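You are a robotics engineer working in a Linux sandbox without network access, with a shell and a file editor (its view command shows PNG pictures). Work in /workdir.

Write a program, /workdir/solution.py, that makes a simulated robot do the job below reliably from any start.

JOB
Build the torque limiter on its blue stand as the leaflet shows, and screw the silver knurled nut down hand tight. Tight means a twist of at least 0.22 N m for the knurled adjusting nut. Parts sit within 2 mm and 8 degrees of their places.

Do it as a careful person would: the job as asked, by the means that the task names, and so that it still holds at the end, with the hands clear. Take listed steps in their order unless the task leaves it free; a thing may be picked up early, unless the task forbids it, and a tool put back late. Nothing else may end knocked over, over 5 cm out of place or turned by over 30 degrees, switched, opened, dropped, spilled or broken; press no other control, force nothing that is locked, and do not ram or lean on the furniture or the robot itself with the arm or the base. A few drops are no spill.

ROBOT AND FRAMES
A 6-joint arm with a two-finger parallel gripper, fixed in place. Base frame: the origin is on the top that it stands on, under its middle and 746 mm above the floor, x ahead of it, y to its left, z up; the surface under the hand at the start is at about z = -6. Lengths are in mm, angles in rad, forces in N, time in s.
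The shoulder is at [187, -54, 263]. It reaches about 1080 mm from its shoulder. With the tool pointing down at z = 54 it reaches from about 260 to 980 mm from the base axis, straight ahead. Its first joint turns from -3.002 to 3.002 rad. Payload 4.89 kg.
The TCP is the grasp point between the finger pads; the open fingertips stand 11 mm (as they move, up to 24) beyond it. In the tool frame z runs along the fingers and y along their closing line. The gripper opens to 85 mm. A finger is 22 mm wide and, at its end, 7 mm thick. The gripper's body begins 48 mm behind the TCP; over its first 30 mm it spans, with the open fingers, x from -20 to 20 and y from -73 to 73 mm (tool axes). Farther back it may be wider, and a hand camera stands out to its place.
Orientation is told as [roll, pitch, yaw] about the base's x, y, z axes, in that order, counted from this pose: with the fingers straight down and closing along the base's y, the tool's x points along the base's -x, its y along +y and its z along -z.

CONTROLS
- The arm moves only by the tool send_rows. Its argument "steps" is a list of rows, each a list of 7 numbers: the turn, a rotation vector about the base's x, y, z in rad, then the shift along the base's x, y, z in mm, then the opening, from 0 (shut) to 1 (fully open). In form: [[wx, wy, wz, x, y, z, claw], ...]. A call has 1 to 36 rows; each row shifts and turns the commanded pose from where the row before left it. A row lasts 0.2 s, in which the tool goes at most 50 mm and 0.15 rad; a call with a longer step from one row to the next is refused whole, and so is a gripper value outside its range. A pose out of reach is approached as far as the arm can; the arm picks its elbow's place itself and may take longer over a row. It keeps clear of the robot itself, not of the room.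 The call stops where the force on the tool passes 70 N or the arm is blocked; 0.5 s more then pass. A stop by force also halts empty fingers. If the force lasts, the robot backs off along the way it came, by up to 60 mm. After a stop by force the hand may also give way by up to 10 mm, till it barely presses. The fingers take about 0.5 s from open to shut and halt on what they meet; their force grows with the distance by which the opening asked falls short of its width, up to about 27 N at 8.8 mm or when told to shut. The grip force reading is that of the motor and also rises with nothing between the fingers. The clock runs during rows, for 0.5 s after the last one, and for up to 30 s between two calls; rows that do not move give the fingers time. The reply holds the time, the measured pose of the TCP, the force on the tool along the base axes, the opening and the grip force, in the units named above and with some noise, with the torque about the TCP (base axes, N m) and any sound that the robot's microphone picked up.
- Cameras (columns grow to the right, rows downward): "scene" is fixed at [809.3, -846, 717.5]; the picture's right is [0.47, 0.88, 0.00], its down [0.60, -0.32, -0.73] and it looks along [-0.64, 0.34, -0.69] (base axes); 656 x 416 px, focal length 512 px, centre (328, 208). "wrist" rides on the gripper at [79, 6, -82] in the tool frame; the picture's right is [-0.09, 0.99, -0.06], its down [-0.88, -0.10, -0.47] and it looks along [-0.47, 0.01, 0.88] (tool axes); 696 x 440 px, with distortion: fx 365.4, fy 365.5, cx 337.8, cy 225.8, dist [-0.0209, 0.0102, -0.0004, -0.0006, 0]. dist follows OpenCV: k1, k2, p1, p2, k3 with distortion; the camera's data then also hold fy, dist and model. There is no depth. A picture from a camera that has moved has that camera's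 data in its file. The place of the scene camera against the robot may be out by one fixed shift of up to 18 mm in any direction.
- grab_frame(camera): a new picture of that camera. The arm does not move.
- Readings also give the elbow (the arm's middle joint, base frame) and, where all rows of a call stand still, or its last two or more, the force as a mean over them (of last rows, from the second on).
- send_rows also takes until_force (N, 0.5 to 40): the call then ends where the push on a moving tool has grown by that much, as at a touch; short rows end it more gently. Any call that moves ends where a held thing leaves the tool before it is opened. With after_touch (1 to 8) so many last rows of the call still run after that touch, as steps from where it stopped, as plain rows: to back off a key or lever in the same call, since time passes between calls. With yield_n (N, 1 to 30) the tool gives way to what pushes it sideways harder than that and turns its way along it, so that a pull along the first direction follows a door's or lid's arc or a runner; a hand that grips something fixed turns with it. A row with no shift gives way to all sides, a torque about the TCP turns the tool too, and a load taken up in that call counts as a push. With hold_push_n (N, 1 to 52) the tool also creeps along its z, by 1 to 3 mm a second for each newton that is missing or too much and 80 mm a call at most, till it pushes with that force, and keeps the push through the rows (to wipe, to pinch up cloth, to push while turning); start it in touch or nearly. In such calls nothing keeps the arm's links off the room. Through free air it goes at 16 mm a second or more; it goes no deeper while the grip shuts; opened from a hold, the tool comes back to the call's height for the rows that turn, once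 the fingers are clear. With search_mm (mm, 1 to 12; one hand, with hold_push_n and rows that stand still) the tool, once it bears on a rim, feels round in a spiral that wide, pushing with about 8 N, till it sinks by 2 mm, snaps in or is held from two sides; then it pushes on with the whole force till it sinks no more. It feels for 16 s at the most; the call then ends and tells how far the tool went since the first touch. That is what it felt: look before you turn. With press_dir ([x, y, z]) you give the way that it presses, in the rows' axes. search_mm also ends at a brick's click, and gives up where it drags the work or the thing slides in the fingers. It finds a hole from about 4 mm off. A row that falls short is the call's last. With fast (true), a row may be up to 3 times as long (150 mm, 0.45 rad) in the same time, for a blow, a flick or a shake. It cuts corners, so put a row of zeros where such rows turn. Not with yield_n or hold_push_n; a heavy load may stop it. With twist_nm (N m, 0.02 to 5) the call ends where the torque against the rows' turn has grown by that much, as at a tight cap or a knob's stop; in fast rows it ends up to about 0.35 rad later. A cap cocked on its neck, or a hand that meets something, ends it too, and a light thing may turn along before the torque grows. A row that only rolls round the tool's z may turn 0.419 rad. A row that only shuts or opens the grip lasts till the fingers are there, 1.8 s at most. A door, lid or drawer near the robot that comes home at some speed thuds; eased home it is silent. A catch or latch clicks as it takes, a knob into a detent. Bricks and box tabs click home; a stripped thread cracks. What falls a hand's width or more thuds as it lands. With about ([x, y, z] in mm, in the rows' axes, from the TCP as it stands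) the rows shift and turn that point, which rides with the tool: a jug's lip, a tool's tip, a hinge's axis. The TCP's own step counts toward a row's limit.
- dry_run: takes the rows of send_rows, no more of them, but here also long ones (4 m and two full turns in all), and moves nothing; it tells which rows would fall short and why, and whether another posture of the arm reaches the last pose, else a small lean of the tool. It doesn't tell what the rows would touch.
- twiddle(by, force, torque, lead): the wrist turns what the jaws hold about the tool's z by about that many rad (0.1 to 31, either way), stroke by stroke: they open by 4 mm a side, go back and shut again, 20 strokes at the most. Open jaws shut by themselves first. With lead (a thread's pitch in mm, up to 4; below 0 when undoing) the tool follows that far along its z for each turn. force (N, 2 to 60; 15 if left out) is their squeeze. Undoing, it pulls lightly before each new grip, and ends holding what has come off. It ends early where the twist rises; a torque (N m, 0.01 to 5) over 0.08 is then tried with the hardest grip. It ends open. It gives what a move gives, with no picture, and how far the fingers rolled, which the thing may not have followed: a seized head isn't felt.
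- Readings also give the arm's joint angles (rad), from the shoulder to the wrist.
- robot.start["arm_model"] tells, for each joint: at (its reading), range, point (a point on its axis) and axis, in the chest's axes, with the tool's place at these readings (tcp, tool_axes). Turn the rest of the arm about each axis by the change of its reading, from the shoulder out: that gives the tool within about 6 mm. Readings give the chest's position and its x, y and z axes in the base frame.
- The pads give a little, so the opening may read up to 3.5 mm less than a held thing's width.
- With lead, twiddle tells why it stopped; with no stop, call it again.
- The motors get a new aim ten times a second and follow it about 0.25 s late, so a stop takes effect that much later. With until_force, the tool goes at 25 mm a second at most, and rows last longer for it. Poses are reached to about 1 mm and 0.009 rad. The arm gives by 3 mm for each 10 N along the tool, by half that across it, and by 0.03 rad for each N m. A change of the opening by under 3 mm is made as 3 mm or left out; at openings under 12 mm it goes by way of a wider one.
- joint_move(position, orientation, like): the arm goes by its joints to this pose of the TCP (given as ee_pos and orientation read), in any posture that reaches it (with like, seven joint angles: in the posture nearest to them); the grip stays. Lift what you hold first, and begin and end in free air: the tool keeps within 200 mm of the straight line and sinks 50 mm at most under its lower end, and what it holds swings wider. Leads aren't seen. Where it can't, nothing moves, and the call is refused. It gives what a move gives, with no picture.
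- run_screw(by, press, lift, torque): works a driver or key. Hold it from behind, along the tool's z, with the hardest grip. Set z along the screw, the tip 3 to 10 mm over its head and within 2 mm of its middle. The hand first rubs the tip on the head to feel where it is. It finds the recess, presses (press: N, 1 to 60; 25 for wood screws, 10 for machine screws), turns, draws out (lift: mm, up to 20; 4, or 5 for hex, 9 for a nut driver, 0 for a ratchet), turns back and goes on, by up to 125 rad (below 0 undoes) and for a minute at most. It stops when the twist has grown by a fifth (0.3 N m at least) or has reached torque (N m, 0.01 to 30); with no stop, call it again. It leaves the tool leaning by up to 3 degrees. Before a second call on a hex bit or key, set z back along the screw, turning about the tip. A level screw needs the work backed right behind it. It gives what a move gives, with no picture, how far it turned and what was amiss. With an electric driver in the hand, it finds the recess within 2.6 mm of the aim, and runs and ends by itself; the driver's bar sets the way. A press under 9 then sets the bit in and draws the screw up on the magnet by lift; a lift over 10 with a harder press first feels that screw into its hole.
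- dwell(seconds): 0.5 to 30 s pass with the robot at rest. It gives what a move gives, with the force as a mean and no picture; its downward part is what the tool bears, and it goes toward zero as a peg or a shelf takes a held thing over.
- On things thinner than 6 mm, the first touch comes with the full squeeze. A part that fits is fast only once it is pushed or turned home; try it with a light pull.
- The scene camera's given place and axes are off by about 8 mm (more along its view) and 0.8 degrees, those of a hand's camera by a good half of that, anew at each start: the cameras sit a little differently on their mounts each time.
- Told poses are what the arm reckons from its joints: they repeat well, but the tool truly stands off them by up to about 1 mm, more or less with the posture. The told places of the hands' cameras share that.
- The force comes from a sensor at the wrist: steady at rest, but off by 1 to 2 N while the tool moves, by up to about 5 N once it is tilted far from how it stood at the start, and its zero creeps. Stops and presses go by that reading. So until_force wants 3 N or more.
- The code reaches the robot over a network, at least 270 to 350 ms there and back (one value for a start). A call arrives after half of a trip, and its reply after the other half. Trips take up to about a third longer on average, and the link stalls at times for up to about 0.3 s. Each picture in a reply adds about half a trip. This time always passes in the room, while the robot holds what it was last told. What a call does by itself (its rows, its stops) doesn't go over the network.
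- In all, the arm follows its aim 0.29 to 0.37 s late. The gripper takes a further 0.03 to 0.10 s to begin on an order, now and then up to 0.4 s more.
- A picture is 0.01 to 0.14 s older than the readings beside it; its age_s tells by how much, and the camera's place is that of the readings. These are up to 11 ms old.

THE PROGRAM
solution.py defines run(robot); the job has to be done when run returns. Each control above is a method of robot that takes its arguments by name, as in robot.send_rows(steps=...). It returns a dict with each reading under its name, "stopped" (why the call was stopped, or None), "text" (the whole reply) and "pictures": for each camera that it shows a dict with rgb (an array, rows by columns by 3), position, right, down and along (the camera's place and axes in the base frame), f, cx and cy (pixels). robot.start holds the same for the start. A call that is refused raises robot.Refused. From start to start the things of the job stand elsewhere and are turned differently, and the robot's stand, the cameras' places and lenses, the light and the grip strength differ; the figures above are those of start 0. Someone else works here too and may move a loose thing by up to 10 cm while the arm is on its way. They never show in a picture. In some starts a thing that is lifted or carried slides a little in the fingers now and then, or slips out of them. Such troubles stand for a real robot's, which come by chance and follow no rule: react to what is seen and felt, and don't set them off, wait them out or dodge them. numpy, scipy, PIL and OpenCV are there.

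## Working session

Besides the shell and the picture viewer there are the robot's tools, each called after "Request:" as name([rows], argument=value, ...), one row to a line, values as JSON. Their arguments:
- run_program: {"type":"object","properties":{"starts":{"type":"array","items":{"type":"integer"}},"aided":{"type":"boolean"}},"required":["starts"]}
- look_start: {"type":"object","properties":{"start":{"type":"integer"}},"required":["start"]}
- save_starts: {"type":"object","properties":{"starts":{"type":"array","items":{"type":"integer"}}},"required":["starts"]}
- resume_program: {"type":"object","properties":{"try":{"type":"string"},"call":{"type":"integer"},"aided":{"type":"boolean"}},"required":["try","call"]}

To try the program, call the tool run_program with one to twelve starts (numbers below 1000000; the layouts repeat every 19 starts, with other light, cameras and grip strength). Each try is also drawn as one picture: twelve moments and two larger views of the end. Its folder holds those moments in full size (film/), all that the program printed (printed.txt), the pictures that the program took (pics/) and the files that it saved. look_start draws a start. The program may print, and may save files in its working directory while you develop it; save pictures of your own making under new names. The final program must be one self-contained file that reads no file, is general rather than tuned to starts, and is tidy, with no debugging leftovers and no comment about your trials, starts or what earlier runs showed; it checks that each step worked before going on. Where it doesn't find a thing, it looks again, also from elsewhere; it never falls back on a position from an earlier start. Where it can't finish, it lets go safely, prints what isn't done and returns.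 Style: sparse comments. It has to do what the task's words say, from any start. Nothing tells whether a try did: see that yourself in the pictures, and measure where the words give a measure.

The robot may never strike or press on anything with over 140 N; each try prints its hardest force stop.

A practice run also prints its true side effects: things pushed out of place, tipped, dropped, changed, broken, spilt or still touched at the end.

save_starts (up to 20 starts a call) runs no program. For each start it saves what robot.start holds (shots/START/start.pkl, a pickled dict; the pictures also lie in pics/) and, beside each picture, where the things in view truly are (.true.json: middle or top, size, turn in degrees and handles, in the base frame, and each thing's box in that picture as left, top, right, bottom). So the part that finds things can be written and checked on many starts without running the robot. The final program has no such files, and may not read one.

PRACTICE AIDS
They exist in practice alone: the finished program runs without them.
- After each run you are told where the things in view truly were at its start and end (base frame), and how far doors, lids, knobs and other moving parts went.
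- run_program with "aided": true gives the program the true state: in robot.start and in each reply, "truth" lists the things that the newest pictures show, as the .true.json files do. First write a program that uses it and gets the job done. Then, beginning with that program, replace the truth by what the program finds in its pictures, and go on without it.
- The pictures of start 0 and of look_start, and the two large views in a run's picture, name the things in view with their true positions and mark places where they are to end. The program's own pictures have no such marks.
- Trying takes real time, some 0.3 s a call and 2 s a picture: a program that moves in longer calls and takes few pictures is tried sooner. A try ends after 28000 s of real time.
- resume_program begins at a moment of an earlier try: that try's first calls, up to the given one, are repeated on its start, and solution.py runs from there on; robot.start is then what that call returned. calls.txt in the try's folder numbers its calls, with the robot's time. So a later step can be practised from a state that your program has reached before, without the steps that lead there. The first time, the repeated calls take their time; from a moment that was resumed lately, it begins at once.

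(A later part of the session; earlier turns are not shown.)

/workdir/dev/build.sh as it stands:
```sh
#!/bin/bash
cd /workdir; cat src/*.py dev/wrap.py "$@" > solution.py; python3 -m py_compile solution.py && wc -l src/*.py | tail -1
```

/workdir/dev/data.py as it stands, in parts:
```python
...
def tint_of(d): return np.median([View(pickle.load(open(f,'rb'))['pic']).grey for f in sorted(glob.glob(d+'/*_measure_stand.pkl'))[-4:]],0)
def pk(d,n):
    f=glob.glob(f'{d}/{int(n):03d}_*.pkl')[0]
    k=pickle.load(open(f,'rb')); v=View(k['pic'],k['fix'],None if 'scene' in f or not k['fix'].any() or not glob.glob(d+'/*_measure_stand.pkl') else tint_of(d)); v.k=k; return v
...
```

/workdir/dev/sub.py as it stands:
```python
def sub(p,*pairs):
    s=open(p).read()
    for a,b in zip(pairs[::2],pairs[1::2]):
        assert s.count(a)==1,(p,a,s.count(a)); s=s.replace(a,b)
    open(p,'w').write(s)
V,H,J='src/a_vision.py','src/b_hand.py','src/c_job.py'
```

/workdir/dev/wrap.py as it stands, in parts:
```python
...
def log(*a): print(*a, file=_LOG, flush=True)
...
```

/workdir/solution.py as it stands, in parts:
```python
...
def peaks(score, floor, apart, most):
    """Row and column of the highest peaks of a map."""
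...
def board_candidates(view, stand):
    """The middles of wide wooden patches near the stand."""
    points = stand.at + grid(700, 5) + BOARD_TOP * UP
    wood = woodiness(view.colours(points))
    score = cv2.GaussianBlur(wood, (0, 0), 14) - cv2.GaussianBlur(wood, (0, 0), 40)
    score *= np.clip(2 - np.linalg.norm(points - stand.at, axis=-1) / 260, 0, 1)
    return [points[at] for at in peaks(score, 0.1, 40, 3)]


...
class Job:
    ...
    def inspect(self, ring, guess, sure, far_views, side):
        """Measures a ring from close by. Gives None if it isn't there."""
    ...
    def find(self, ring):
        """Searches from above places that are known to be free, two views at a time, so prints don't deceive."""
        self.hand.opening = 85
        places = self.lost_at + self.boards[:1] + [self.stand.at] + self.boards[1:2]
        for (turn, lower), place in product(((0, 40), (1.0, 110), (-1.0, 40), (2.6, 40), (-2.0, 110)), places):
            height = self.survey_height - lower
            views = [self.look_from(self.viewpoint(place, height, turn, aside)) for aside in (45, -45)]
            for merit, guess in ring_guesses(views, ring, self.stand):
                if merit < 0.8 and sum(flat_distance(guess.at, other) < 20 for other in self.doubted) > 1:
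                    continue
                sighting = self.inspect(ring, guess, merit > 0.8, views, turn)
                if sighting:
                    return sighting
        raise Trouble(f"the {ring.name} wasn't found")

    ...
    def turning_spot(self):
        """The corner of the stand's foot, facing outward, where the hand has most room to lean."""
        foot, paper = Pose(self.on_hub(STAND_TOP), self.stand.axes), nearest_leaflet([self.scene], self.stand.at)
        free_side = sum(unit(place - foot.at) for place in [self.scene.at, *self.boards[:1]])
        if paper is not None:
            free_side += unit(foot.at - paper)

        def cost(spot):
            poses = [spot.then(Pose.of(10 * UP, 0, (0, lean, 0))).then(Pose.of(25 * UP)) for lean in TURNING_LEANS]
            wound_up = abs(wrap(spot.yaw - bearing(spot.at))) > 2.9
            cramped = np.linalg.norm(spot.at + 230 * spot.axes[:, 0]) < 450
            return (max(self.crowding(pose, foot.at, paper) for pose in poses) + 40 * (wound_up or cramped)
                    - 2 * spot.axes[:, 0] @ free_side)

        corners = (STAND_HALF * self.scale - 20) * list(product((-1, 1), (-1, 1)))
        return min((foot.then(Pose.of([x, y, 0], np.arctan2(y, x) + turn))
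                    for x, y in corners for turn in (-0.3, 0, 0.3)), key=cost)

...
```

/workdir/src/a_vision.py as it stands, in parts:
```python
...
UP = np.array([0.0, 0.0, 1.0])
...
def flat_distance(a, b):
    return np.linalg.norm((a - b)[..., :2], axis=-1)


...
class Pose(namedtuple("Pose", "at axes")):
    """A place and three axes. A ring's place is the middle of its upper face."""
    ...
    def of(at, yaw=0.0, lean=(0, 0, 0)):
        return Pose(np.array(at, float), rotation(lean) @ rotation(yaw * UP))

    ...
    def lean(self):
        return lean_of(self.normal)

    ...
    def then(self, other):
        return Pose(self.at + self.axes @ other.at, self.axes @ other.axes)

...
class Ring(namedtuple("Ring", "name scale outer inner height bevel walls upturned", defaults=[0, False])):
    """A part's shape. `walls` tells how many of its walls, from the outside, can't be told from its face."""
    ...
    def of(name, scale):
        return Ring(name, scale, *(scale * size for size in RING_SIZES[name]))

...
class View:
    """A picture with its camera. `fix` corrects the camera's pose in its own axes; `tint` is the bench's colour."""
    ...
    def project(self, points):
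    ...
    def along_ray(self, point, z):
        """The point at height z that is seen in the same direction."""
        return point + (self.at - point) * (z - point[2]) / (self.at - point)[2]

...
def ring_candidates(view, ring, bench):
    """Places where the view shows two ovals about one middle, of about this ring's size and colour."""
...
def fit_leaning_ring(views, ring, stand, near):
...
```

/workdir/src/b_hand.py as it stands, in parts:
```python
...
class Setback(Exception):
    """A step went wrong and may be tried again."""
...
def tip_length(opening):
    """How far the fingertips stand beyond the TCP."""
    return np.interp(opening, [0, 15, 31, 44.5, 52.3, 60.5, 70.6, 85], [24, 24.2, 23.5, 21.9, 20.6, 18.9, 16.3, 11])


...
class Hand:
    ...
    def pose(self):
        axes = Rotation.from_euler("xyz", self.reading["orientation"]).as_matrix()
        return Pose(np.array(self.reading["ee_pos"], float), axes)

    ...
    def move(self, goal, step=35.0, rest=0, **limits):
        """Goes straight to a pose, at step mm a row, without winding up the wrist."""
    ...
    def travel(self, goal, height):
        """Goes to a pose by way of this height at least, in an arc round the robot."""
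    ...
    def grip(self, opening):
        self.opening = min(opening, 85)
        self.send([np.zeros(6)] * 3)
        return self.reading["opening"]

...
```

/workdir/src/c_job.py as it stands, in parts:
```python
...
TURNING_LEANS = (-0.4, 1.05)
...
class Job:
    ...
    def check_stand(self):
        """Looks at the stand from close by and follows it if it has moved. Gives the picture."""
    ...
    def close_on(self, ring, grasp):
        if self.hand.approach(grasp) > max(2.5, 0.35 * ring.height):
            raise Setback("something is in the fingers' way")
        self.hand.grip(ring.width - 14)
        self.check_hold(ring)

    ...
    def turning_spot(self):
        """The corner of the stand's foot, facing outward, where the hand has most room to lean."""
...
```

```bash
cd /workdir && cp final_v3.py solution.py; grep -E '^(>|!|<) (inspect|pick|fit_lying|close_on|fit_held|put_down|turn_over|rel press)|^> look_twice|fit_leaning.*= \[0\.[5-9]' runs/046_start269/log.txt | grep -v '] plate' | cut -c1-125 | head -50
```

```text
> pick  nut #3
> look_twice  P([ 63.4 800.6 270.6] y86.3 l[0. 0.]) P([153.2 794.8 270.6] y86.3 l[0. 0.]) #3
> look_twice  P([ 55.8 683.8 210.6] y86.3 l[0. 0.]) P([145.6 678.  210.6] y86.3 l[0. 0.]) #7
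> look_twice  P([176.4 685.9 210.6] y132.1 l[0. 0.]) P([243.2 746.3 210.6] y132.1 l[0. 0.]) #14
> look_twice  P([-29.7 768.8 210.6] y40.5 l[0. 0.]) P([ 28.7 700.3 210.6] y40.5 l[0. 0.]) #21
> look_twice  P([258.9 773.9 210.6] y178.0 l[0. 0.]) P([262.1 863.9 210.6] y178.0 l[0. 0.]) #28
> look_twice  P([-28.3 889.4 210.6] y-5.4 l[0. 0.]) P([-36.8 799.8 210.6] y-5.4 l[0. 0.]) #35
! pick Trouble("the nut wasn't found")
```

```bash
cd /workdir && cat > dev/t40.py <<'E'
exec(open('/workdir/dev/data.py').read())
d='/workdir/runs/046_start269'; P=np.array([108,875,39.]); ims=[]; T=tint_of('/workdir/runs/045_start269')
def fm(f): return '%.2f %s l%s'%(f.merit,f.pose.at.round(1),np.degrees(f.pose.lean[:2]).round())
def W(n):
    k=pk(d,n).k; v=View(k['pic'],k['fix'],T); v.k=k; return v
for a in range(4,14,2):
    vs=[W(a),W(a+1)]; st=Pose(*vs[0].k['stand']); ring=Ring.of('nut',vs[0].k['scale'])
    for o in (vs,vs[::-1]):
        v=o[0]; uv=v.project(P); h=int(55*365/np.linalg.norm(v.at-P)); c=cv2.getRectSubPix(np.ascontiguousarray(v.k['pic']['rgb'][:,:,::-1]),(2*h,2*h),tuple(map(float,uv))); ims.append(cv2.resize(c,(200,200),interpolation=cv2.INTER_CUBIC))
        want=v.along_ray(P,st.at[2]+24*ring.scale); c=ring_candidates(v,ring,st.at[2]); hit=[i for i,p in enumerate(c) if flat_distance(p,want)<14]
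        print(a,'cand',hit,len(c),fm(fit_leaning_ring(o,ring,st,c[hit[0]] if hit else want)))
cv2.imwrite('dev/m.png',np.vstack([np.hstack(ims[i::2]) for i in (0,1)]))
E
python3 dev/t40.py
```

```text
4 cand [] 7 0.32 [109.3 862.   47.9] l[6. 2.]
4 cand [] 7 0.32 [109.4 861.6  48. ] l[6. 2.]
6 cand [] 7 0.09 [103.7 878.3  30.1] l[ 66. -60.]
6 cand [] 7 0.08 [116.9 874.4  44.5] l[-49.  20.]
8 cand [] 7 0.13 [105.8 878.5  40.5] l[-47. -18.]
8 cand [] 7 0.32 [121.  889.5  26. ] l[-34. -11.]
10 cand [] 7 0.07 [ 91.  886.5  21.4] l[96.  4.]
10 cand [5] 7 0.34 [109.9 878.4  44.7] l[-56.  24.]
12 cand [] 7 0.32 [103.9 874.1  44.6] l[ 56. -21.]
12 cand [] 7 0.32 [104.4 874.1  43.6] l[ 56. -22.]
```

View /workdir/dev/m.png

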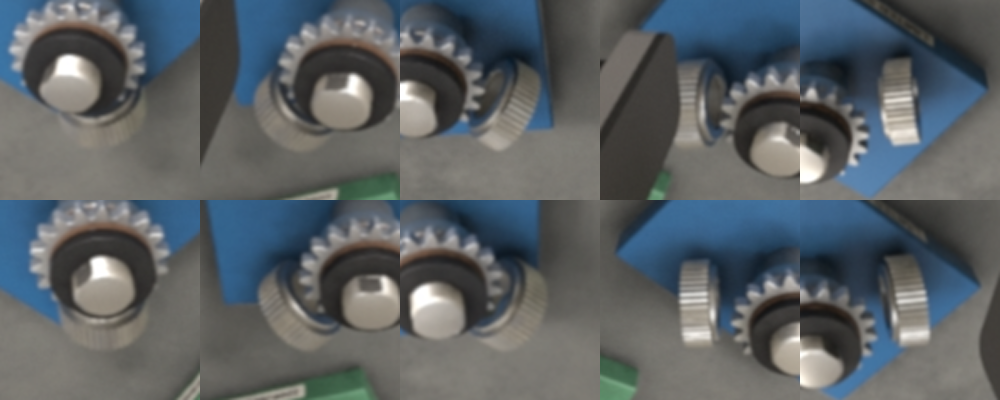

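```bash
cd /workdir && cat > dev/h_rim.py <<'E'

_R = dict(done=False)
_pick = Job.pick
def pick(self, ring):
    held = _pick(self, ring)
    if ring.name != 'nut' or _R['done']: return held
    _R['done'] = True; nut = ring
    self.check_stand()
    hand, spot, (back, forth) = self.hand, self.turning_spot(), TURNING_LEANS
    def grasp(lean, height): return spot.then(Pose.of(height * UP, 0, (0, lean, 0))).then(Pose.of((tip_length(nut.width) - 4) * UP))
    hand.travel(grasp(0, 70), self.carry_height); hand.move(grasp(0, nut.height / 2), 3, until_force=8); hand.grip(nut.width + 10)
    height = nut.height / 2 + 0.5
    hand.move(grasp(back, height + 4), until_force=20); self.close_on(nut, grasp(back, height)); hand.move(grasp(back, 35), 5)
    hand.move(grasp(forth, 35), until_force=20); hand.move(grasp(forth, 10), 2, until_force=5); hand.grip(nut.width + 10); hand.move(grasp(0, 70))
    log('HOOK rim', fm(spot))
    raise Setback('stood on rim by hook')
Job.pick = pick
E
dev/build.sh dev/h_rim.py
```

```text
 1228 total
```

Request:
run_program(starts=[274,276,277])

```text
start 274: the program ran to its end; ended at 1406 s after 412 calls; force stops 0; side effects: none; picture: runs/047_start274/film.png
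truly, at the start (base frame, mm): limiter stand middle [641.0, -550.0, 32.0], turned 37.0 degrees; friction lining middle [373.0, -602.0, 18.0], turned -50.0 degrees; bronze centre bush middle [315.0, -531.0, 19.0], turned 125.0 degrees; plate sprocket middle [444.0, -546.0, 19.0], turned -66.0 degrees; friction lining middle [516.0, -486.0, 18.0], turned -57.0 degrees; pressure plate middle [386.0, -474.0, 19.0], turned -25.0 degrees; knurled adjusting nut middle [350.0, -386.0, 0.0], turned -135.0 degrees; parts board middle [415.0, -509.0, 6.0], turned -51.0 degrees; wooden mallet middle [441.0, -164.0, 21.0], turned 93.0 degrees
truly, at the end (base frame, mm): limiter stand middle [641.0, -550.0, 32.0], turned 37.0 degrees; plate sprocket middle [641.0, -550.0, 50.0], turned -63.0 degrees; friction lining middle [640.0, -550.0, 55.0], turned -74.0 degrees; pressure plate middle [641.0, -550.0, 60.0], turned 37.0 degrees; knurled adjusting nut middle [641.0, -550.0, 71.0], turned -145.0 degrees; coupling stand middle [812.0, -622.0, 42.0], turned -42.0 degrees; parts board middle [415.0, -509.0, 6.0], turned -51.0 degrees; limiter leaflet middle [724.0, -257.0, 115.0], turned -37.0 degrees; new spider middle [845.0, -839.0, 12.0], turned -38.0 degrees; coupling leaflet middle [1052.0, -522.0, 115.0], turned -38.0 degrees; parts board middle [908.0, -833.0, 2.0], turned -38.0 degrees; scrap tray middle [1010.0, -704.0, 4.0], turned -38.0 degrees
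The nut has to be taken again: stood on rim by hook
The nut has to be taken again: it sat badly in the fingers and was laid down
The torque limiter is built and its nut is tight.

start 276: the program ran to its end; ended at 729 s after 288 calls; force stops 0; side effects: none; picture: runs/047_start276/film.png
truly, at the start (base frame, mm): limiter stand middle [494.0, -107.0, 35.0], turned 158.0 degrees; friction lining middle [633.0, -37.0, 22.0], turned 39.0 degrees; bronze centre bush middle [701.0, 14.0, 23.0], turned 39.0 degrees; plate sprocket middle [684.0, -104.0, 23.0], turned -128.0 degrees; friction lining middle [734.0, -173.0, 22.0], turned 42.0 degrees; pressure plate middle [751.0, -53.0, 23.0], turned 70.0 degrees; knurled adjusting nut middle [617.0, -268.0, 5.0], turned 13.0 degrees; coupling stand middle [302.0, -219.0, 46.0], turned -168.0 degrees; upper coupling hub middle [144.0, -250.0, 28.0], turned -168.0 degrees; new spider middle [126.0, -170.0, 17.0], turned -168.0 degrees; coupling leaflet middle [242.0, -528.0, 131.0], turned -168.0 degrees; limiter leaflet middle [703.0, -417.0, 131.0], turned -169.0 degrees; parts board middle [92.0, -219.0, 8.0], turned -168.0 degrees; scrap tray middle [128.0, -381.0, 10.0], turned -168.0 degrees; parts board middle [717.0, -78.0, 10.0], turned -143.0 degrees
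truly, at the end (base frame, mm): limiter stand middle [493.0, -106.0, 35.0], turned 158.0 degrees; friction lining middle [493.0, -106.0, 55.0], turned 30.0 degrees; plate sprocket middle [494.0, -107.0, 51.0], turned -142.0 degrees; pressure plate middle [494.0, -106.0, 60.0], turned -22.0 degrees; knurled adjusting nut middle [493.0, -106.0, 70.0], turned 91.0 degrees; coupling stand middle [302.0, -219.0, 46.0], turned -168.0 degrees; parts board middle [717.0, -78.0, 10.0], turned -143.0 degrees; limiter leaflet middle [703.0, -417.0, 131.0], turned -169.0 degrees; upper coupling hub middle [144.0, -250.0, 28.0], turned -168.0 degrees; new spider middle [126.0, -170.0, 17.0], turned -168.0 degrees
The nut has to be taken again: stopped in row 5: the held thing left the tool; the commanded pose is now the measured one
The nut has to be taken again: stopped in row 3: the held thing left the tool; the commanded pose is now the measured one
The torque limiter is built and its nut is tight.

start 277: the program ran to its end; ended at 1341 s after 429 calls; force stops 0; side effects: none; picture: runs/047_start277/film.png
truly, at the start (base frame, mm): limiter stand middle [571.0, -236.0, 35.0], turned 67.0 degrees; friction lining middle [719.0, -135.0, 21.0], turned 16.0 degrees; bronze centre bush middle [808.0, -131.0, 22.0], turned 0.0 degrees; plate sprocket middle [721.0, -222.0, 22.0], turned 172.0 degrees; friction lining middle [724.0, -315.0, 21.0], turned 156.0 degrees; pressure plate middle [811.0, -220.0, 22.0], turned 19.0 degrees; knurled adjusting nut middle [909.0, -219.0, 3.0], turned 101.0 degrees; parts board middle [766.0, -222.0, 9.0], turned -178.0 degrees; coupling stand middle [374.0, -281.0, 44.0], turned 176.0 degrees
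truly, at the end (base frame, mm): limiter stand middle [570.0, -236.0, 35.0], turned 67.0 degrees; friction lining middle [571.0, -236.0, 57.0], turned -1.0 degrees; plate sprocket middle [571.0, -235.0, 52.0], turned 148.0 degrees; pressure plate middle [571.0, -236.0, 62.0], turned 67.0 degrees; knurled adjusting nut middle [570.0, -236.0, 73.0], turned 130.0 degrees; coupling stand middle [374.0, -281.0, 44.0], turned 176.0 degrees; parts board middle [767.0, -222.0, 9.0], turned -178.0 degrees; limiter leaflet middle [731.0, -494.0, 130.0], turned -173.0 degrees; upper coupling hub middle [193.0, -285.0, 26.0], turned -174.0 degrees; new spider middle [184.0, -202.0, 15.0], turned -174.0 degrees
The nut has to be taken again: stood on rim by hook
The nut has to be taken again: it sat badly in the fingers and was laid down
The torque limiter is built and its nut is tight.
```

```bash
cd /workdir && cp final_v3.py solution.py; for s in 274 276 277; do echo == $s; awk '/^HOOK rim/{p=1} p' runs/047_start$s/log.txt | grep -E '^(>|!|<) (inspect|fit_held|put_down|turn_over|rel press)|^> look_twice|^! close' | sed -E 's/^> look_twice  P\(\[ *[-0-9.]+ +[-0-9.]+ +([0-9]+).*/L\1/' | cut -c1-80 | tr '\n' ' ' | cut -c1-1200; echo; done
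```

```text
== 274
L267 L267 L267 L197 L197 L197 L267 L267 L267 L267 > inspect  nut P([ 634.3 -528.5   28.7] y-0.0 l[0. 0.]) False [V63, V64] 2.60 #2 L128 L267 L267 > inspect  nut P([ 628.7 -539.4   28.7] y-0.0 l[0. 0.]) False [V69, V70] 2.60 #2 L128 L197 > inspect  nut P([ 385.8 -606.     8.5] y-3.0 l[0. 0.]) False [V73, V74] -2.00 # L128 L197 L197 L207 L207 L207 L207 > inspect  nut P([ 608.4 -618.1   34.9] y2.4 l[ 71.8 -55.1]) False [V87, V88] 0. L128 < inspect = [P([ 608.7 -617.5   33.5] y2.1 l[ 71.5 -55.2]), False, [V89, V90], N < fit_held_ring [V91, V92] nut = [0.25, P([  7.4   0.4 -14.2] y131.3 l[-0.5 44.7 > put_down  nut #370 L267 > inspect  nut P([ 583.1 -590.6   28.7] y-7.0 l[0. 0.]) True [V93, V94] 0 #380 L128 < inspect = [P([ 583.2 -590.5   28.7] y-0.5 l[0. 0.]), False, [V95, V96], [ 731. < fit_held_ring [V97, V98] nut = [0.80, P([-0.1  0.2 -9.7] y7.8 l[-0.1 -0.1])] < rel press_on -0.6 

== 276

== 277
L271 L271 L271 > inspect  nut P([ 589.7 -438.9   35.9] y-4.8 l[0. 0.]) False [V49, V50] 0 #280 L271 > inspect  nut P([ 112.9 -541.3   35.9] y-0.0 l[0. 0.]) False [V51, V52] 0 #284 L130 L201 L201 L201 L201 L271 L271 L271 L271 > inspect  nut P([ 238.9 -565.7   35.9] y-0.0 l[0. 0.]) False [V67, V68] -1.00 # > inspect  nut P([ 114.1 -538.3   49.3] y3.9 l[-49.7  26.6]) True [V67, V68] -1. L130 L271 L271 L271 > inspect  nut P([ 567.8 -220.    32. ] y2.6 l[0. 0.]) False [V74, V75] 2.60 #34 L130 L271 L201 L201 > inspect  nut P([ 623.7 -189.6   36.6] y2.3 l[-71.4  54.7]) False [V82, V83] -2 L130 < inspect = [P([ 624.2 -189.1   36.9] y2.4 l[-71.5  54.8]), False, [V84, V85], [ < fit_held_ring [V86, V87] nut = [0.16, P([  6.6  -0.1 -11.5] y-49.1 l[-0.1 44.8 > put_down  nut #381 L271 > inspect  nut P([ 596.  -177.7   32. ] y-0.0 l[0. 0.]) True [V88, V89] 0 #391 L130 < inspect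 = [P([ 596.  -177.8   32. ] y-0.3 l[0. 0.]), False, [V90, V91], [ 616. < fit_held_ring [V92, V93] nut = [0.84, P([ -0.2  -0.1 -10.2] y-21.7 l[ 0.1 -0.4 < rel press_on -0.5 
```

```bash
cd /workdir && grep -A9 -E '^> inspect  nut P\(\[ 11[24]\.' runs/047_start277/log.txt | grep -vE 'fit_|look_twice' | cut -c1-170
```

```text
> inspect  nut P([ 112.9 -541.3   35.9] y-0.0 l[0. 0.]) False [V51, V52] 0 #284
< nearest_leaflet [V51, V52, V1] [ 112.92 -541.32   -3.79] = [ 116.92 -581.32   -3.79]
     . 285 send [0. 0. 0.] t 641.8 [248.3, -253.0, 271.7] [-0.002, 0.003, -0.805] F [-0.5, -0.5, 0.2] [0.09, -0.09, 0.02] o 85.1  
     . 286 send [ -97.4 -312.6   -0.1] u6 t 655.8 [150.9, -566.2, 271.4] [0.0, 0.003, -1.475] F [0.3, 0.1, 0.9] [-0.01, 0.04, 0.02] o 85.1  
     . 287 send [   0.     0.  -140.8] u6 t 661.2 [151.2, -566.1, 169.6] [0.0, 0.001, -1.475] F [0.1, -0.8, 1.1] [0.11, 0.01, 0.01] o 85.1 row 4: F changed by as much as 
     . 288 send [  0.    0.  101.6] t 662.7 [151.0, -565.8, 272.0] [-0.002, 0.0, -1.475] F [-0.3, -0.7, 0.7] [0.12, -0.06, 0.03] o 85.1  
--
> inspect  nut P([ 114.1 -538.3   49.3] y3.9 l[-49.7  26.6]) True [V67, V68] -1.00 #322
< nearest_leaflet [V67, V68, V1] [ 114.06 -538.27   -3.79] = [ 114.06 -538.27   -3.79]
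     . 323 send [-150.  -374.8    0. ] t 879.8 [107.6, -585.1, 271.3] [-0.002, 0.001, -2.552] F [-0.5, -0.1, 0.9] [0.03, -0.09, 0.02] o 85.1  
     . 324 send [   0.     0.1 -140.8] t 881.9 [108.8, -584.6, 152.3] [0.096, -0.023, -2.534] F [0.7, 22.4, 50.8] [-2.53, -1.26, 0.58] o 84.7  
     . 326 send [-34.5  49.5 -21.9] u6 t 884.0 [106.9, -577.8, 148.9] [0.108, -0.029, -2.523] F [2.6, 5.3, 7.5] [-0.21, -0.02, 0.18] o 85.1 row 1: F changed by as much as
     . 327 send [  2.9  -6.  -19.3] t 885.1 [109.3, -584.9, 151.3] [0.096, -0.027, -2.536] F [-1.9, 24.1, 54.2] [-2.85, -1.41, 0.44] o 84.7  
     . 328 send [  0.    0.  119.9] t 886.8 [109.8, -584.5, 248.2] [-0.004, -0.004, -2.548] F [-0.3, -0.4, 0.5] [0.04, -0.06, 0.02] o 85.1  
     . 329 send [490.5 333.8  23. ] t 895.0 [599.1, -252.3, 273.1] [-0.002, 0.002, 2.262] F [0.3, -0.6, 0.7] [0.07, 0.04, 0.03] o 85.1  
```

```bash
cd /workdir && python3 - <<'E'
exec(open('dev/sub.py').read())
sub(J,'''                if merit < 0.8 and sum(flat_distance(guess.at, other) < 20 for other in self.doubted) > 1:
                    continue
                sighting = self.inspect(ring, guess, merit > 0.8, views, turn)
''','''                if merit < 0.8 and sum(flat_distance(guess.at, other) < 20 for other in self.doubted) > 1:
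                    continue
                sure = merit > 0.8 and guess.tilt < 0.3  # a leaning ring may be a print on a leaning leaflet
                sighting = self.inspect(ring, guess, sure, views, turn)
''',
"places = self.lost_at + self.boards[:1] + [self.stand.at] + self.boards[1:2]","places = [*self.lost_at, *self.boards, self.stand.at]",
"[self.scene.at, *self.boards[:1]]","[self.scene.at, *self.boards]")
sub(V,'"""The middles of wide wooden patches near the stand."""','"""The middle of the widest wooden patch near the stand, as a list that may be empty."""',
"peaks(score, 0.1, 40, 3)","peaks(score, 0.1, 40, 1)")
E
cat src/*.py > solution.py; python3 -m py_compile solution.py; awk 'length>120' solution.py; python3 -m pyflakes solution.py 2>&1 | head -3; md5sum solution.py; cp solution.py final_v4.py; sed -n '/# ---- finding a part/,/# ---- taking it/p' solution.py
```

```text
python3.13: No module named pyflakes
e11c38cc5adf833a33098a0c893af8f0  solution.py
    # ---- finding a part

    def inspect(self, ring, guess, sure, far_views, side):
        """Measures a ring from close by. Gives None if it isn't there."""
        place = guess.at * [1, 1, 0] + self.stand.at * UP
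        paper = nearest_leaflet([*far_views, self.scene], place)
        if not sure and paper is not None and flat_distance(paper, place) < 10:
            return None

        def pair(turn):
            slant = 0.52 if guess.tilt > 1 else None
            return [self.viewpoint(guess.at, self.carry_height, turn, aside, slant) for aside in (30, -30)]

        def cost(turn):
            eyes = np.array([pose.then(self.hand.mount).at for pose in pair(turn)])
            hidden = np.maximum(40 - flat_distance(np.linspace(guess.at, eyes, 30)[:12], self.stand.at), 0).mean()
            edge_on = np.maximum(0.45 - np.abs(unit(eyes - guess.at) @ guess.normal), 0).mean()
            return (max(self.crowding(pose, place, paper) for pose in pair(turn)) + 5 * hidden + 200 * edge_on
                    + 8 * abs(turn - side))

        views = self.look_twice(*pair(min(np.linspace(-2.7, 2.7, 11), key=cost)), wary=not sure)
        if not views:
            return None
        fits = {shape: fit_lying_ring(views, shape, self.stand, guess.at) for shape in ring.lookalikes()}
        shape = max(fits, key=lambda shape: fits[shape].merit + 0.07 * shape.upturned)
        merit, pose = fits[shape].merit * (shape.name == ring.name), fits[shape].pose
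        if merit < 0.7:
            self.doubted.append(guess.at)
        return Sighting(pose, shape.upturned, views, paper) if merit > 0.55 else None

    def find(self, ring):
        """Searches from above places that are known to be free, two views at a time, so prints don't deceive."""
        self.hand.opening = 85
        places = [*self.lost_at, *self.boards, self.stand.at]
        for (turn, lower, slant), place in product(SEARCH_ROUNDS, places):
            pair = [self.viewpoint(place, self.survey_height - lower, turn, aside, slant) for aside in (45, -45)]
            if slant and any(self.crowding(pose, place, nearest_leaflet([self.scene], place)) > 10 for pose in pair):
                continue
            views = self.look_twice(*pair, wary=bool(slant))
            if not views:
                continue
            for merit, guess in ring_guesses(views, ring, self.stand):
                if merit < 0.8 and sum(flat_distance(guess.at, other) < 20 for other in self.doubted) > 1:
                    continue
                sure = merit > 0.8 and guess.tilt < 0.3  # a leaning ring may be a print on a leaning leaflet
                sighting = self.inspect(ring, guess, sure, views, turn)
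                if sighting:
                    return sighting
        raise Trouble(f"the {ring.name} wasn't found")

    # ---- taking it
```

Request:
run_program(starts=[278,279,280,281,282,283,284,285,286,287,288,289])

```text
start 278: the program ran to its end; ended at 678 s after 240 calls; force stops 0; side effects: none; picture: runs/048_start278/film.png
truly, at the start (base frame, mm): limiter stand middle [471.0, -107.0, 31.0], turned -40.0 degrees; friction lining middle [672.0, -191.0, 18.0], turned 170.0 degrees; bronze centre bush middle [767.0, -22.0, 19.0], turned 171.0 degrees; plate sprocket middle [676.0, -106.0, 19.0], turned 18.0 degrees; friction lining middle [764.0, -110.0, 18.0], turned 175.0 degrees; pressure plate middle [680.0, -19.0, 19.0], turned -149.0 degrees; knurled adjusting nut middle [546.0, -317.0, 1.0], turned 96.0 degrees
truly, at the end (base frame, mm): limiter stand middle [470.0, -106.0, 31.0], turned -40.0 degrees; friction lining middle [470.0, -107.0, 53.0], turned 161.0 degrees; plate sprocket middle [470.0, -107.0, 48.0], turned -1.0 degrees; pressure plate middle [470.0, -107.0, 58.0], turned 139.0 degrees; knurled adjusting nut middle [470.0, -106.0, 68.0], turned 21.0 degrees; coupling stand middle [298.0, -268.0, 44.0], turned 175.0 degrees; parts board middle [720.0, -107.0, 6.0], turned 178.0 degrees; limiter leaflet middle [664.0, -461.0, 122.0], turned -168.0 degrees; new spider middle [103.0, -198.0, 13.0], turned -171.0 degrees; upper coupling hub middle [117.0, -282.0, 22.0], turned -171.0 degrees
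The torque limiter is built and its nut is tight.

start 279: the program ran to its end; ended at 775 s after 270 calls; force stops 0; side effects: none; picture: runs/048_start279/film.png
truly, at the start (base frame, mm): limiter stand middle [542.0, -157.0, 38.0], turned -26.0 degrees; friction lining middle [692.0, -31.0, 24.0], turned 14.0 degrees; bronze centre bush middle [787.0, -7.0, 25.0], turned -163.0 degrees; plate sprocket middle [716.0, -123.0, 25.0], turned -161.0 degrees; friction lining middle [809.0, -101.0, 24.0], turned 7.0 degrees; pressure plate middle [738.0, -221.0, 25.0], turned 52.0 degrees; knurled adjusting nut middle [828.0, 18.0, 17.0], turned 90.0 degrees
truly, at the end (base frame, mm): limiter stand middle [541.0, -157.0, 38.0], turned -26.0 degrees; plate sprocket middle [541.0, -157.0, 57.0], turned 174.0 degrees; friction lining middle [540.0, -157.0, 63.0], turned -3.0 degrees; pressure plate middle [540.0, -157.0, 68.0], turned -26.0 degrees; knurled adjusting nut middle [541.0, -157.0, 80.0], turned -161.0 degrees; coupling stand middle [340.0, -197.0, 44.0], turned -172.0 degrees; parts board middle [763.0, -113.0, 10.0], turned -166.0 degrees; limiter leaflet middle [721.0, -401.0, 134.0], turned -169.0 degrees; upper coupling hub middle [180.0, -235.0, 24.0], turned -168.0 degrees; new spider middle [165.0, -158.0, 15.0], turned -168.0 degrees
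The plate has to be taken again: stopped in row 3: the held thing left the tool; the commanded pose is now the measured one
The torque limiter is built and its nut is tight.

start 280: the program ran to its end; ended at 687 s after 259 calls; force stops 0; side effects: none; picture: runs/048_start280/film.png
truly, at the start (base frame, mm): limiter stand middle [878.0, 127.0, 32.0], turned -79.0 degrees; friction lining middle [711.0, -132.0, 18.0], turned -11.0 degrees; bronze centre bush middle [617.0, -132.0, 19.0], turned -177.0 degrees; plate sprocket middle [712.0, -38.0, 19.0], turned 2.0 degrees; friction lining middle [618.0, -38.0, 18.0], turned 11.0 degrees; pressure plate middle [711.0, 55.0, 19.0], turned 57.0 degrees; knurled adjusting nut middle [551.0, 54.0, 3.0], turned -17.0 degrees
truly, at the end (base frame, mm): limiter stand middle [878.0, 127.0, 32.0], turned -80.0 degrees; plate sprocket middle [878.0, 127.0, 50.0], turned 1.0 degrees; friction lining middle [878.0, 126.0, 56.0], turned 23.0 degrees; pressure plate middle [878.0, 126.0, 61.0], turned 100.0 degrees; knurled adjusting nut middle [878.0, 127.0, 72.0], turned 80.0 degrees; coupling stand middle [1054.0, 83.0, 42.0], turned 7.0 degrees; limiter leaflet middle [732.0, 324.0, 115.0], turned 15.0 degrees; parts board middle [665.0, -38.0, 5.0], turned 0.0 degrees; coupling leaflet middle [1149.0, 400.0, 115.0], turned 9.0 degrees; new spider middle [1243.0, 32.0, 12.0], turned 9.0 degrees; scrap tray middle [1256.0, 247.0, 3.0], turned 9.0 degrees
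The torque limiter is built and its nut is tight.

start 281: the program ran to its end; ended at 622 s after 250 calls; force stops 0; side effects: none; picture: runs/048_start281/film.png
truly, at the start (base frame, mm): limiter stand middle [206.0, 429.0, 33.0], turned 31.0 degrees; friction lining middle [60.0, 544.0, 20.0], turned 125.0 degrees; bronze centre bush middle [36.0, 631.0, 21.0], turned 118.0 degrees; plate sprocket middle [146.0, 567.0, 21.0], turned 84.0 degrees; friction lining middle [234.0, 587.0, 20.0], turned -69.0 degrees; pressure plate middle [123.0, 654.0, 21.0], turned 154.0 degrees; knurled adjusting nut middle [74.0, 738.0, 2.0], turned 22.0 degrees
truly, at the end (base frame, mm): limiter stand middle [206.0, 428.0, 33.0], turned 31.0 degrees; friction lining middle [206.0, 428.0, 56.0], turned 106.0 degrees; plate sprocket middle [206.0, 429.0, 51.0], turned 72.0 degrees; pressure plate middle [206.0, 428.0, 61.0], turned -148.0 degrees; knurled adjusting nut middle [206.0, 428.0, 72.0], turned -16.0 degrees; coupling stand middle [254.0, 270.0, 42.0], turned -65.0 degrees; parts board middle [134.0, 610.0, 7.0], turned -75.0 degrees; limiter leaflet middle [420.0, 626.0, 129.0], turned -79.0 degrees; upper coupling hub middle [265.0, 73.0, 25.0], turned -78.0 degrees; new spider middle [177.0, 54.0, 15.0], turned -78.0 degrees; coupling leaflet middle [541.0, 165.0, 129.0], turned -78.0 degrees
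The torque limiter is built and its nut is tight.

start 282: the program ran to its end; ended at 714 s after 270 calls; force stops 0; side effects: none; picture: runs/048_start282/film.png
truly, at the start (base frame, mm): limiter stand middle [767.0, -417.0, 39.0], turned 70.0 degrees; friction lining middle [546.0, -378.0, 25.0], turned -28.0 degrees; bronze centre bush middle [485.0, -307.0, 26.0], turned -59.0 degrees; plate sprocket middle [619.0, -316.0, 26.0], turned -45.0 degrees; friction lining middle [690.0, -251.0, 25.0], turned 115.0 degrees; pressure plate middle [558.0, -244.0, 26.0], turned -7.0 degrees; knurled adjusting nut middle [481.0, -384.0, 16.0], turned -173.0 degrees; lid middle [492.0, 253.0, 151.0], turned -39.0 degrees; parts board middle [588.0, -280.0, 12.0], turned -49.0 degrees; wooden mallet middle [577.0, 67.0, 30.0], turned 65.0 degrees; limiter leaflet middle [828.0, -113.0, 135.0], turned -43.0 degrees; bench oil can middle [492.0, 253.0, 78.0], turned -39.0 degrees
truly, at the end (base frame, mm): limiter stand middle [767.0, -417.0, 39.0], turned 70.0 degrees; plate sprocket middle [767.0, -417.0, 58.0], turned -30.0 degrees; friction lining middle [767.0, -416.0, 63.0], turned 109.0 degrees; pressure plate middle [767.0, -417.0, 68.0], turned 70.0 degrees; knurled adjusting nut middle [767.0, -417.0, 80.0], turned -175.0 degrees; coupling stand middle [895.0, -560.0, 45.0], turned -39.0 degrees; parts board middle [588.0, -279.0, 12.0], turned -49.0 degrees; limiter leaflet middle [828.0, -113.0, 135.0], turned -43.0 degrees; upper coupling hub middle [999.0, -668.0, 26.0], turned -43.0 degrees; new spider middle [939.0, -732.0, 18.0], turned -43.0 degrees; coupling leaflet middle [1172.0, -434.0, 135.0], turned -43.0 degrees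; parts board middle [1003.0, -732.0, 8.0], turned -43.0 degrees; scrap tray middle [1116.0, -611.0, 9.0], turned -43.0 degrees
The torque limiter is built and its nut is tight.

start 283: the program ran to its end; ended at 628 s after 232 calls; force stops 0; side effects: none; picture: runs/048_start283/film.png
truly, at the start (base frame, mm): limiter stand middle [909.0, 51.0, 32.0], turned -142.0 degrees; friction lining middle [714.0, -95.0, 20.0], turned 178.0 degrees; bronze centre bush middle [630.0, -102.0, 21.0], turned 8.0 degrees; plate sprocket middle [706.0, -10.0, 21.0], turned -170.0 degrees; friction lining middle [698.0, 71.0, 20.0], turned -173.0 degrees; pressure plate middle [623.0, -18.0, 21.0], turned -132.0 degrees; knurled adjusting nut middle [708.0, -173.0, 3.0], turned -111.0 degrees; lid middle [234.0, 166.0, 137.0], turned -14.0 degrees; wooden mallet middle [428.0, 157.0, 27.0], turned 117.0 degrees; bench oil can middle [234.0, 166.0, 70.0], turned -14.0 degrees; limiter leaflet middle [702.0, 276.0, 126.0], turned 13.0 degrees; parts board middle [664.0, -14.0, 8.0], turned 5.0 degrees
truly, at the end (base frame, mm): limiter stand middle [908.0, 51.0, 32.0], turned -142.0 degrees; plate sprocket middle [908.0, 51.0, 48.0], turned 178.0 degrees; friction lining middle [908.0, 51.0, 53.0], turned -176.0 degrees; pressure plate middle [908.0, 51.0, 58.0], turned -142.0 degrees; knurled adjusting nut middle [908.0, 51.0, 68.0], turned 121.0 degrees; coupling stand middle [1096.0, 78.0, 45.0], turned 14.0 degrees; parts board middle [664.0, -16.0, 8.0], turned 6.0 degrees; limiter leaflet middle [702.0, 276.0, 126.0], turned 13.0 degrees; coupling leaflet middle [1147.0, 388.0, 126.0], turned 14.0 degrees; parts board middle [1306.0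, 84.0, 6.0], turned 14.0 degrees
The torque limiter is built and its nut is tight.

start 284: the program ran to its end; ended at 673 s after 266 calls; force stops 0; side effects: none; picture: runs/048_start284/film.png
truly, at the start (base frame, mm): limiter stand middle [66.0, 882.0, 36.0], turned 18.0 degrees; friction lining middle [184.0, 674.0, 23.0], turned -88.0 degrees; bronze centre bush middle [182.0, 584.0, 23.0], turned -73.0 degrees; plate sprocket middle [94.0, 676.0, 24.0], turned 71.0 degrees; friction lining middle [91.0, 584.0, 23.0], turned -83.0 degrees; pressure plate middle [6.0, 677.0, 24.0], turned 125.0 degrees; knurled adjusting nut middle [268.0, 663.0, 5.0], turned -63.0 degrees
truly, at the end (base frame, mm): limiter stand middle [66.0, 881.0, 36.0], turned 18.0 degrees; plate sprocket middle [67.0, 882.0, 53.0], turned 78.0 degrees; friction lining middle [66.0, 881.0, 58.0], turned -81.0 degrees; pressure plate middle [66.0, 881.0, 63.0], turned -162.0 degrees; knurled adjusting nut middle [66.0, 881.0, 74.0], turned 4.0 degrees; coupling stand middle [73.0, 1059.0, 45.0], turned 94.0 degrees; parts board middle [88.0, 630.0, 10.0], turned 90.0 degrees; limiter leaflet middle [-186.0, 698.0, 129.0], turned 95.0 degrees; upper coupling hub middle [63.0, 1218.0, 26.0], turned 94.0 degrees; new spider middle [148.0, 1225.0, 17.0], turned 94.0 degrees; coupling leaflet middle [-225.0, 1161.0, 129.0], turned 94.0 degrees; parts board middle [102.0, 1267.0, 7.0], turned 94.0 degrees; scrap tray middle [-63.0, 1254.0, 8.0], turned 94.0 degrees
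The nut has to be taken again: it isn't between the fingers
The torque limiter is built and its nut is tight.

start 285: the program ran to its end; ended at 636 s after 237 calls; force stops 0; side effects: none; picture: runs/048_start285/film.png
truly, at the start (base frame, mm): limiter stand middle [174.0, -526.0, 34.0], turned -176.0 degrees; friction lining middle [406.0, -602.0, 20.0], turned -40.0 degrees; bronze centre bush middle [471.0, -666.0, 21.0], turned -32.0 degrees; plate sprocket middle [343.0, -666.0, 21.0], turned -45.0 degrees; friction lining middle [406.0, -730.0, 20.0], turned 155.0 degrees; pressure plate middle [279.0, -733.0, 21.0], turned -32.0 degrees; knurled adjusting nut middle [110.0, -666.0, 2.0], turned 91.0 degrees; coupling stand middle [24.0, -415.0, 43.0], turned 138.0 degrees; upper coupling hub middle [-92.0, -307.0, 24.0], turned 138.0 degrees; new spider middle [-34.0, -243.0, 14.0], turned 138.0 degrees; coupling leaflet middle [-284.0, -528.0, 128.0], turned 139.0 degrees; parts board middle [-97.0, -244.0, 4.0], turned 138.0 degrees; scrap tray middle [-208.0, -366.0, 7.0], turned 138.0 degrees
truly, at the end (base frame, mm): limiter stand middle [174.0, -526.0, 34.0], turned -176.0 degrees; friction lining middle [174.0, -526.0, 56.0], turned -58.0 degrees; plate sprocket middle [174.0, -527.0, 51.0], turned -57.0 degrees; pressure plate middle [174.0, -526.0, 61.0], turned 5.0 degrees; knurled adjusting nut middle [174.0, -526.0, 72.0], turned 125.0 degrees; coupling stand middle [24.0, -415.0, 43.0], turned 138.0 degrees; parts board middle [374.0, -698.0, 7.0], turned 135.0 degrees; limiter leaflet middle [82.0, -859.0, 128.0], turned 137.0 degrees; upper coupling hub middle [-92.0, -307.0, 24.0], turned 138.0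 degrees; new spider middle [-34.0, -243.0, 14.0], turned 138.0 degrees; parts board middle [-97.0, -244.0, 4.0], turned 138.0 degrees
The torque limiter is built and its nut is tight.

start 286: the program ran to its end; ended at 752 s after 299 calls; force stops 0; side effects: none; picture: runs/048_start286/film.png
truly, at the start (base frame, mm): limiter stand middle [548.0, -229.0, 38.0], turned -133.0 degrees; friction lining middle [724.0, -195.0, 24.0], turned -15.0 degrees; bronze centre bush middle [820.0, -188.0, 25.0], turned -4.0 degrees; plate sprocket middle [731.0, -291.0, 25.0], turned -177.0 degrees; friction lining middle [826.0, -283.0, 24.0], turned 25.0 degrees; pressure plate middle [739.0, -388.0, 25.0], turned 53.0 degrees; knurled adjusting nut middle [863.0, -425.0, 18.0], turned 145.0 degrees; coupling leaflet middle [204.0, -597.0, 136.0], turned 176.0 degrees; coupling stand middle [388.0, -332.0, 47.0], turned 136.0 degrees; upper coupling hub middle [193.0, -307.0, 25.0], turned 176.0 degrees; scrap tray middle [136.0, -423.0, 9.0], turned 176.0 degrees; new spider middle [200.0, -217.0, 18.0], turned 176.0 degrees; parts board middle [149.0, -258.0, 7.0], turned 176.0 degrees
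truly, at the end (base frame, mm): limiter stand middle [548.0, -228.0, 38.0], turned -132.0 degrees; friction lining middle [548.0, -228.0, 62.0], turned 49.0 degrees; plate sprocket middle [548.0, -229.0, 57.0], turned 167.0 degrees; pressure plate middle [548.0, -228.0, 68.0], turned 51.0 degrees; knurled adjusting nut middle [548.0, -228.0, 79.0], turned -68.0 degrees; coupling stand middle [388.0, -332.0, 47.0], turned 136.0 degrees; parts board middle [779.0, -288.0, 11.0], turned -176.0 degrees; new spider middle [200.0, -217.0, 18.0], turned 176.0 degrees; upper coupling hub middle [193.0, -307.0, 25.0], turned 176.0 degrees; limiter leaflet middle [673.0, -603.0, 136.0], turned 176.0 degrees; parts board middle [149.0, -258.0, 7.0], turned 176.0 degrees
The bush has to be taken again: stopped in row 5: the held thing left the tool; the commanded pose is now the measured one
The torque limiter is built and its nut is tight.

start 287: the program ran to its end; ended at 651 s after 260 calls; force stops 0; side effects: none; picture: runs/048_start287/film.png
truly, at the start (base frame, mm): limiter stand middle [722.0, -441.0, 34.0], turned 37.0 degrees; friction lining middle [633.0, -296.0, 20.0], turned 173.0 degrees; bronze centre bush middle [451.0, -394.0, 21.0], turned 136.0 degrees; plate sprocket middle [580.0, -370.0, 22.0], turned -19.0 degrees; friction lining middle [505.0, -317.0, 20.0], turned 128.0 degrees; pressure plate middle [529.0, -448.0, 22.0], turned -29.0 degrees; knurled adjusting nut middle [502.0, -515.0, 2.0], turned -49.0 degrees; lid middle [362.0, 130.0, 145.0], turned -66.0 degrees; bench oil can middle [362.0, 130.0, 74.0], turned -66.0 degrees; wooden mallet middle [473.0, -29.0, 25.0], turned 64.0 degrees; limiter leaflet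 middle [780.0, -145.0, 132.0], turned -33.0 degrees
truly, at the end (base frame, mm): limiter stand middle [722.0, -441.0, 34.0], turned 37.0 degrees; friction lining middle [722.0, -442.0, 58.0], turned 165.0 degrees; plate sprocket middle [723.0, -441.0, 52.0], turned -23.0 degrees; pressure plate middle [722.0, -441.0, 63.0], turned 38.0 degrees; knurled adjusting nut middle [722.0, -441.0, 74.0], turned -56.0 degrees; parts board middle [543.0, -344.0, 8.0], turned -35.0 degrees; coupling stand middle [869.0, -598.0, 43.0], turned 6.0 degrees; limiter leaflet middle [780.0, -145.0, 132.0], turned -33.0 degrees; upper coupling hub middle [1049.0, -665.0, 22.0], turned -33.0 degrees; new spider middle [1005.0, -733.0, 13.0], turned -33.0 degrees
The torque limiter is built and its nut is tight.

start 288: the program ran to its end; ended at 678 s after 245 calls; force stops 0; side effects: none; picture: runs/048_start288/film.png
truly, at the start (base frame, mm): limiter stand middle [113.0, 828.0, 38.0], turned -129.0 degrees; friction lining middle [-41.0, 611.0, 24.0], turned 89.0 degrees; bronze centre bush middle [148.0, 520.0, 24.0], turned -91.0 degrees; plate sprocket middle [51.0, 612.0, 25.0], turned -113.0 degrees; friction lining middle [53.0, 517.0, 24.0], turned -107.0 degrees; pressure plate middle [147.0, 614.0, 25.0], turned 125.0 degrees; knurled adjusting nut middle [232.0, 578.0, 5.0], turned -161.0 degrees; lid middle [-192.0, 146.0, 143.0], turned 137.0 degrees; bench oil can middle [-192.0, 146.0, 74.0], turned 137.0 degrees; wooden mallet middle [-117.0, 364.0, 26.0], turned -175.0 degrees
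truly, at the end (base frame, mm): limiter stand middle [113.0, 827.0, 38.0], turned -129.0 degrees; friction lining middle [113.0, 828.0, 61.0], turned 77.0 degrees; plate sprocket middle [113.0, 827.0, 56.0], turned -109.0 degrees; pressure plate middle [114.0, 828.0, 67.0], turned 50.0 degrees; knurled adjusting nut middle [113.0, 827.0, 78.0], turned 36.0 degrees; coupling stand middle [-10.0, 1004.0, 46.0], turned 66.0 degrees; parts board middle [53.0, 565.0, 10.0], turned 91.0 degrees; limiter leaflet middle [-225.0, 642.0, 122.0], turned 95.0 degrees
The torque limiter is built and its nut is tight.

start 289: the program ran to its end; ended at 733 s after 279 calls; force stops 0; side effects: none; picture: runs/048_start289/film.png
truly, at the start (base frame, mm): limiter stand middle [434.0, -263.0, 42.0], turned -99.0 degrees; friction lining middle [665.0, -261.0, 28.0], turned -165.0 degrees; bronze centre bush middle [761.0, -270.0, 29.0], turned 158.0 degrees; plate sprocket middle [656.0, -355.0, 29.0], turned -25.0 degrees; friction lining middle [644.0, -452.0, 28.0], turned 0.0 degrees; pressure plate middle [751.0, -365.0, 29.0], turned -144.0 degrees; knurled adjusting nut middle [773.0, -492.0, 21.0], turned -150.0 degrees; coupling stand middle [255.0, -346.0, 50.0], turned -172.0 degrees; upper coupling hub middle [56.0, -281.0, 29.0], turned 174.0 degrees; new spider middle [64.0, -202.0, 19.0], turned 174.0 degrees
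truly, at the end (base frame, mm): limiter stand middle [433.0, -263.0, 42.0], turned -99.0 degrees; friction lining middle [434.0, -263.0, 66.0], turned -172.0 degrees; plate sprocket middle [434.0, -263.0, 61.0], turned -39.0 degrees; pressure plate middle [434.0, -263.0, 71.0], turned -100.0 degrees; knurled adjusting nut middle [433.0, -263.0, 83.0], turned 173.0 degrees; coupling stand middle [255.0, -346.0, 50.0], turned -172.0 degrees; parts board middle [703.0, -360.0, 14.0], turned 174.0 degrees; limiter leaflet middle [580.0, -619.0, 126.0], turned 176.0 degrees; upper coupling hub middle [56.0, -281.0, 29.0], turned 174.0 degrees; new spider middle [64.0, -202.0, 19.0], turned 174.0 degrees
The lining has to be taken again: stopped in row 7: the held thing left the tool; the commanded pose is now the measured one
The lining has to be taken again: stopped in row 19: the held thing left the tool; the commanded pose is now the measured one
The torque limiter is built and its nut is tight.
```

```bash
cd /workdir && md5sum solution.py final_v4.py && wc -l solution.py && python -c "import ast;ast.parse(open('solution.py').read());print('parses')" && grep -nE "open\(|truth|pickle|imwrite|\.save\(|np\.load|json" solution.py; grep -n "^import\|^from" solution.py; grep -c "#" solution.py
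```

```text
e11c38cc5adf833a33098a0c893af8f0  solution.py
e11c38cc5adf833a33098a0c893af8f0  final_v4.py
1229 solution.py
parses
2:from collections import namedtuple
3:from contextlib import suppress
4:from copy import copy
5:from itertools import product
7:import cv2
8:import numpy as np
9:from scipy.spatial.transform import Rotation
26
```

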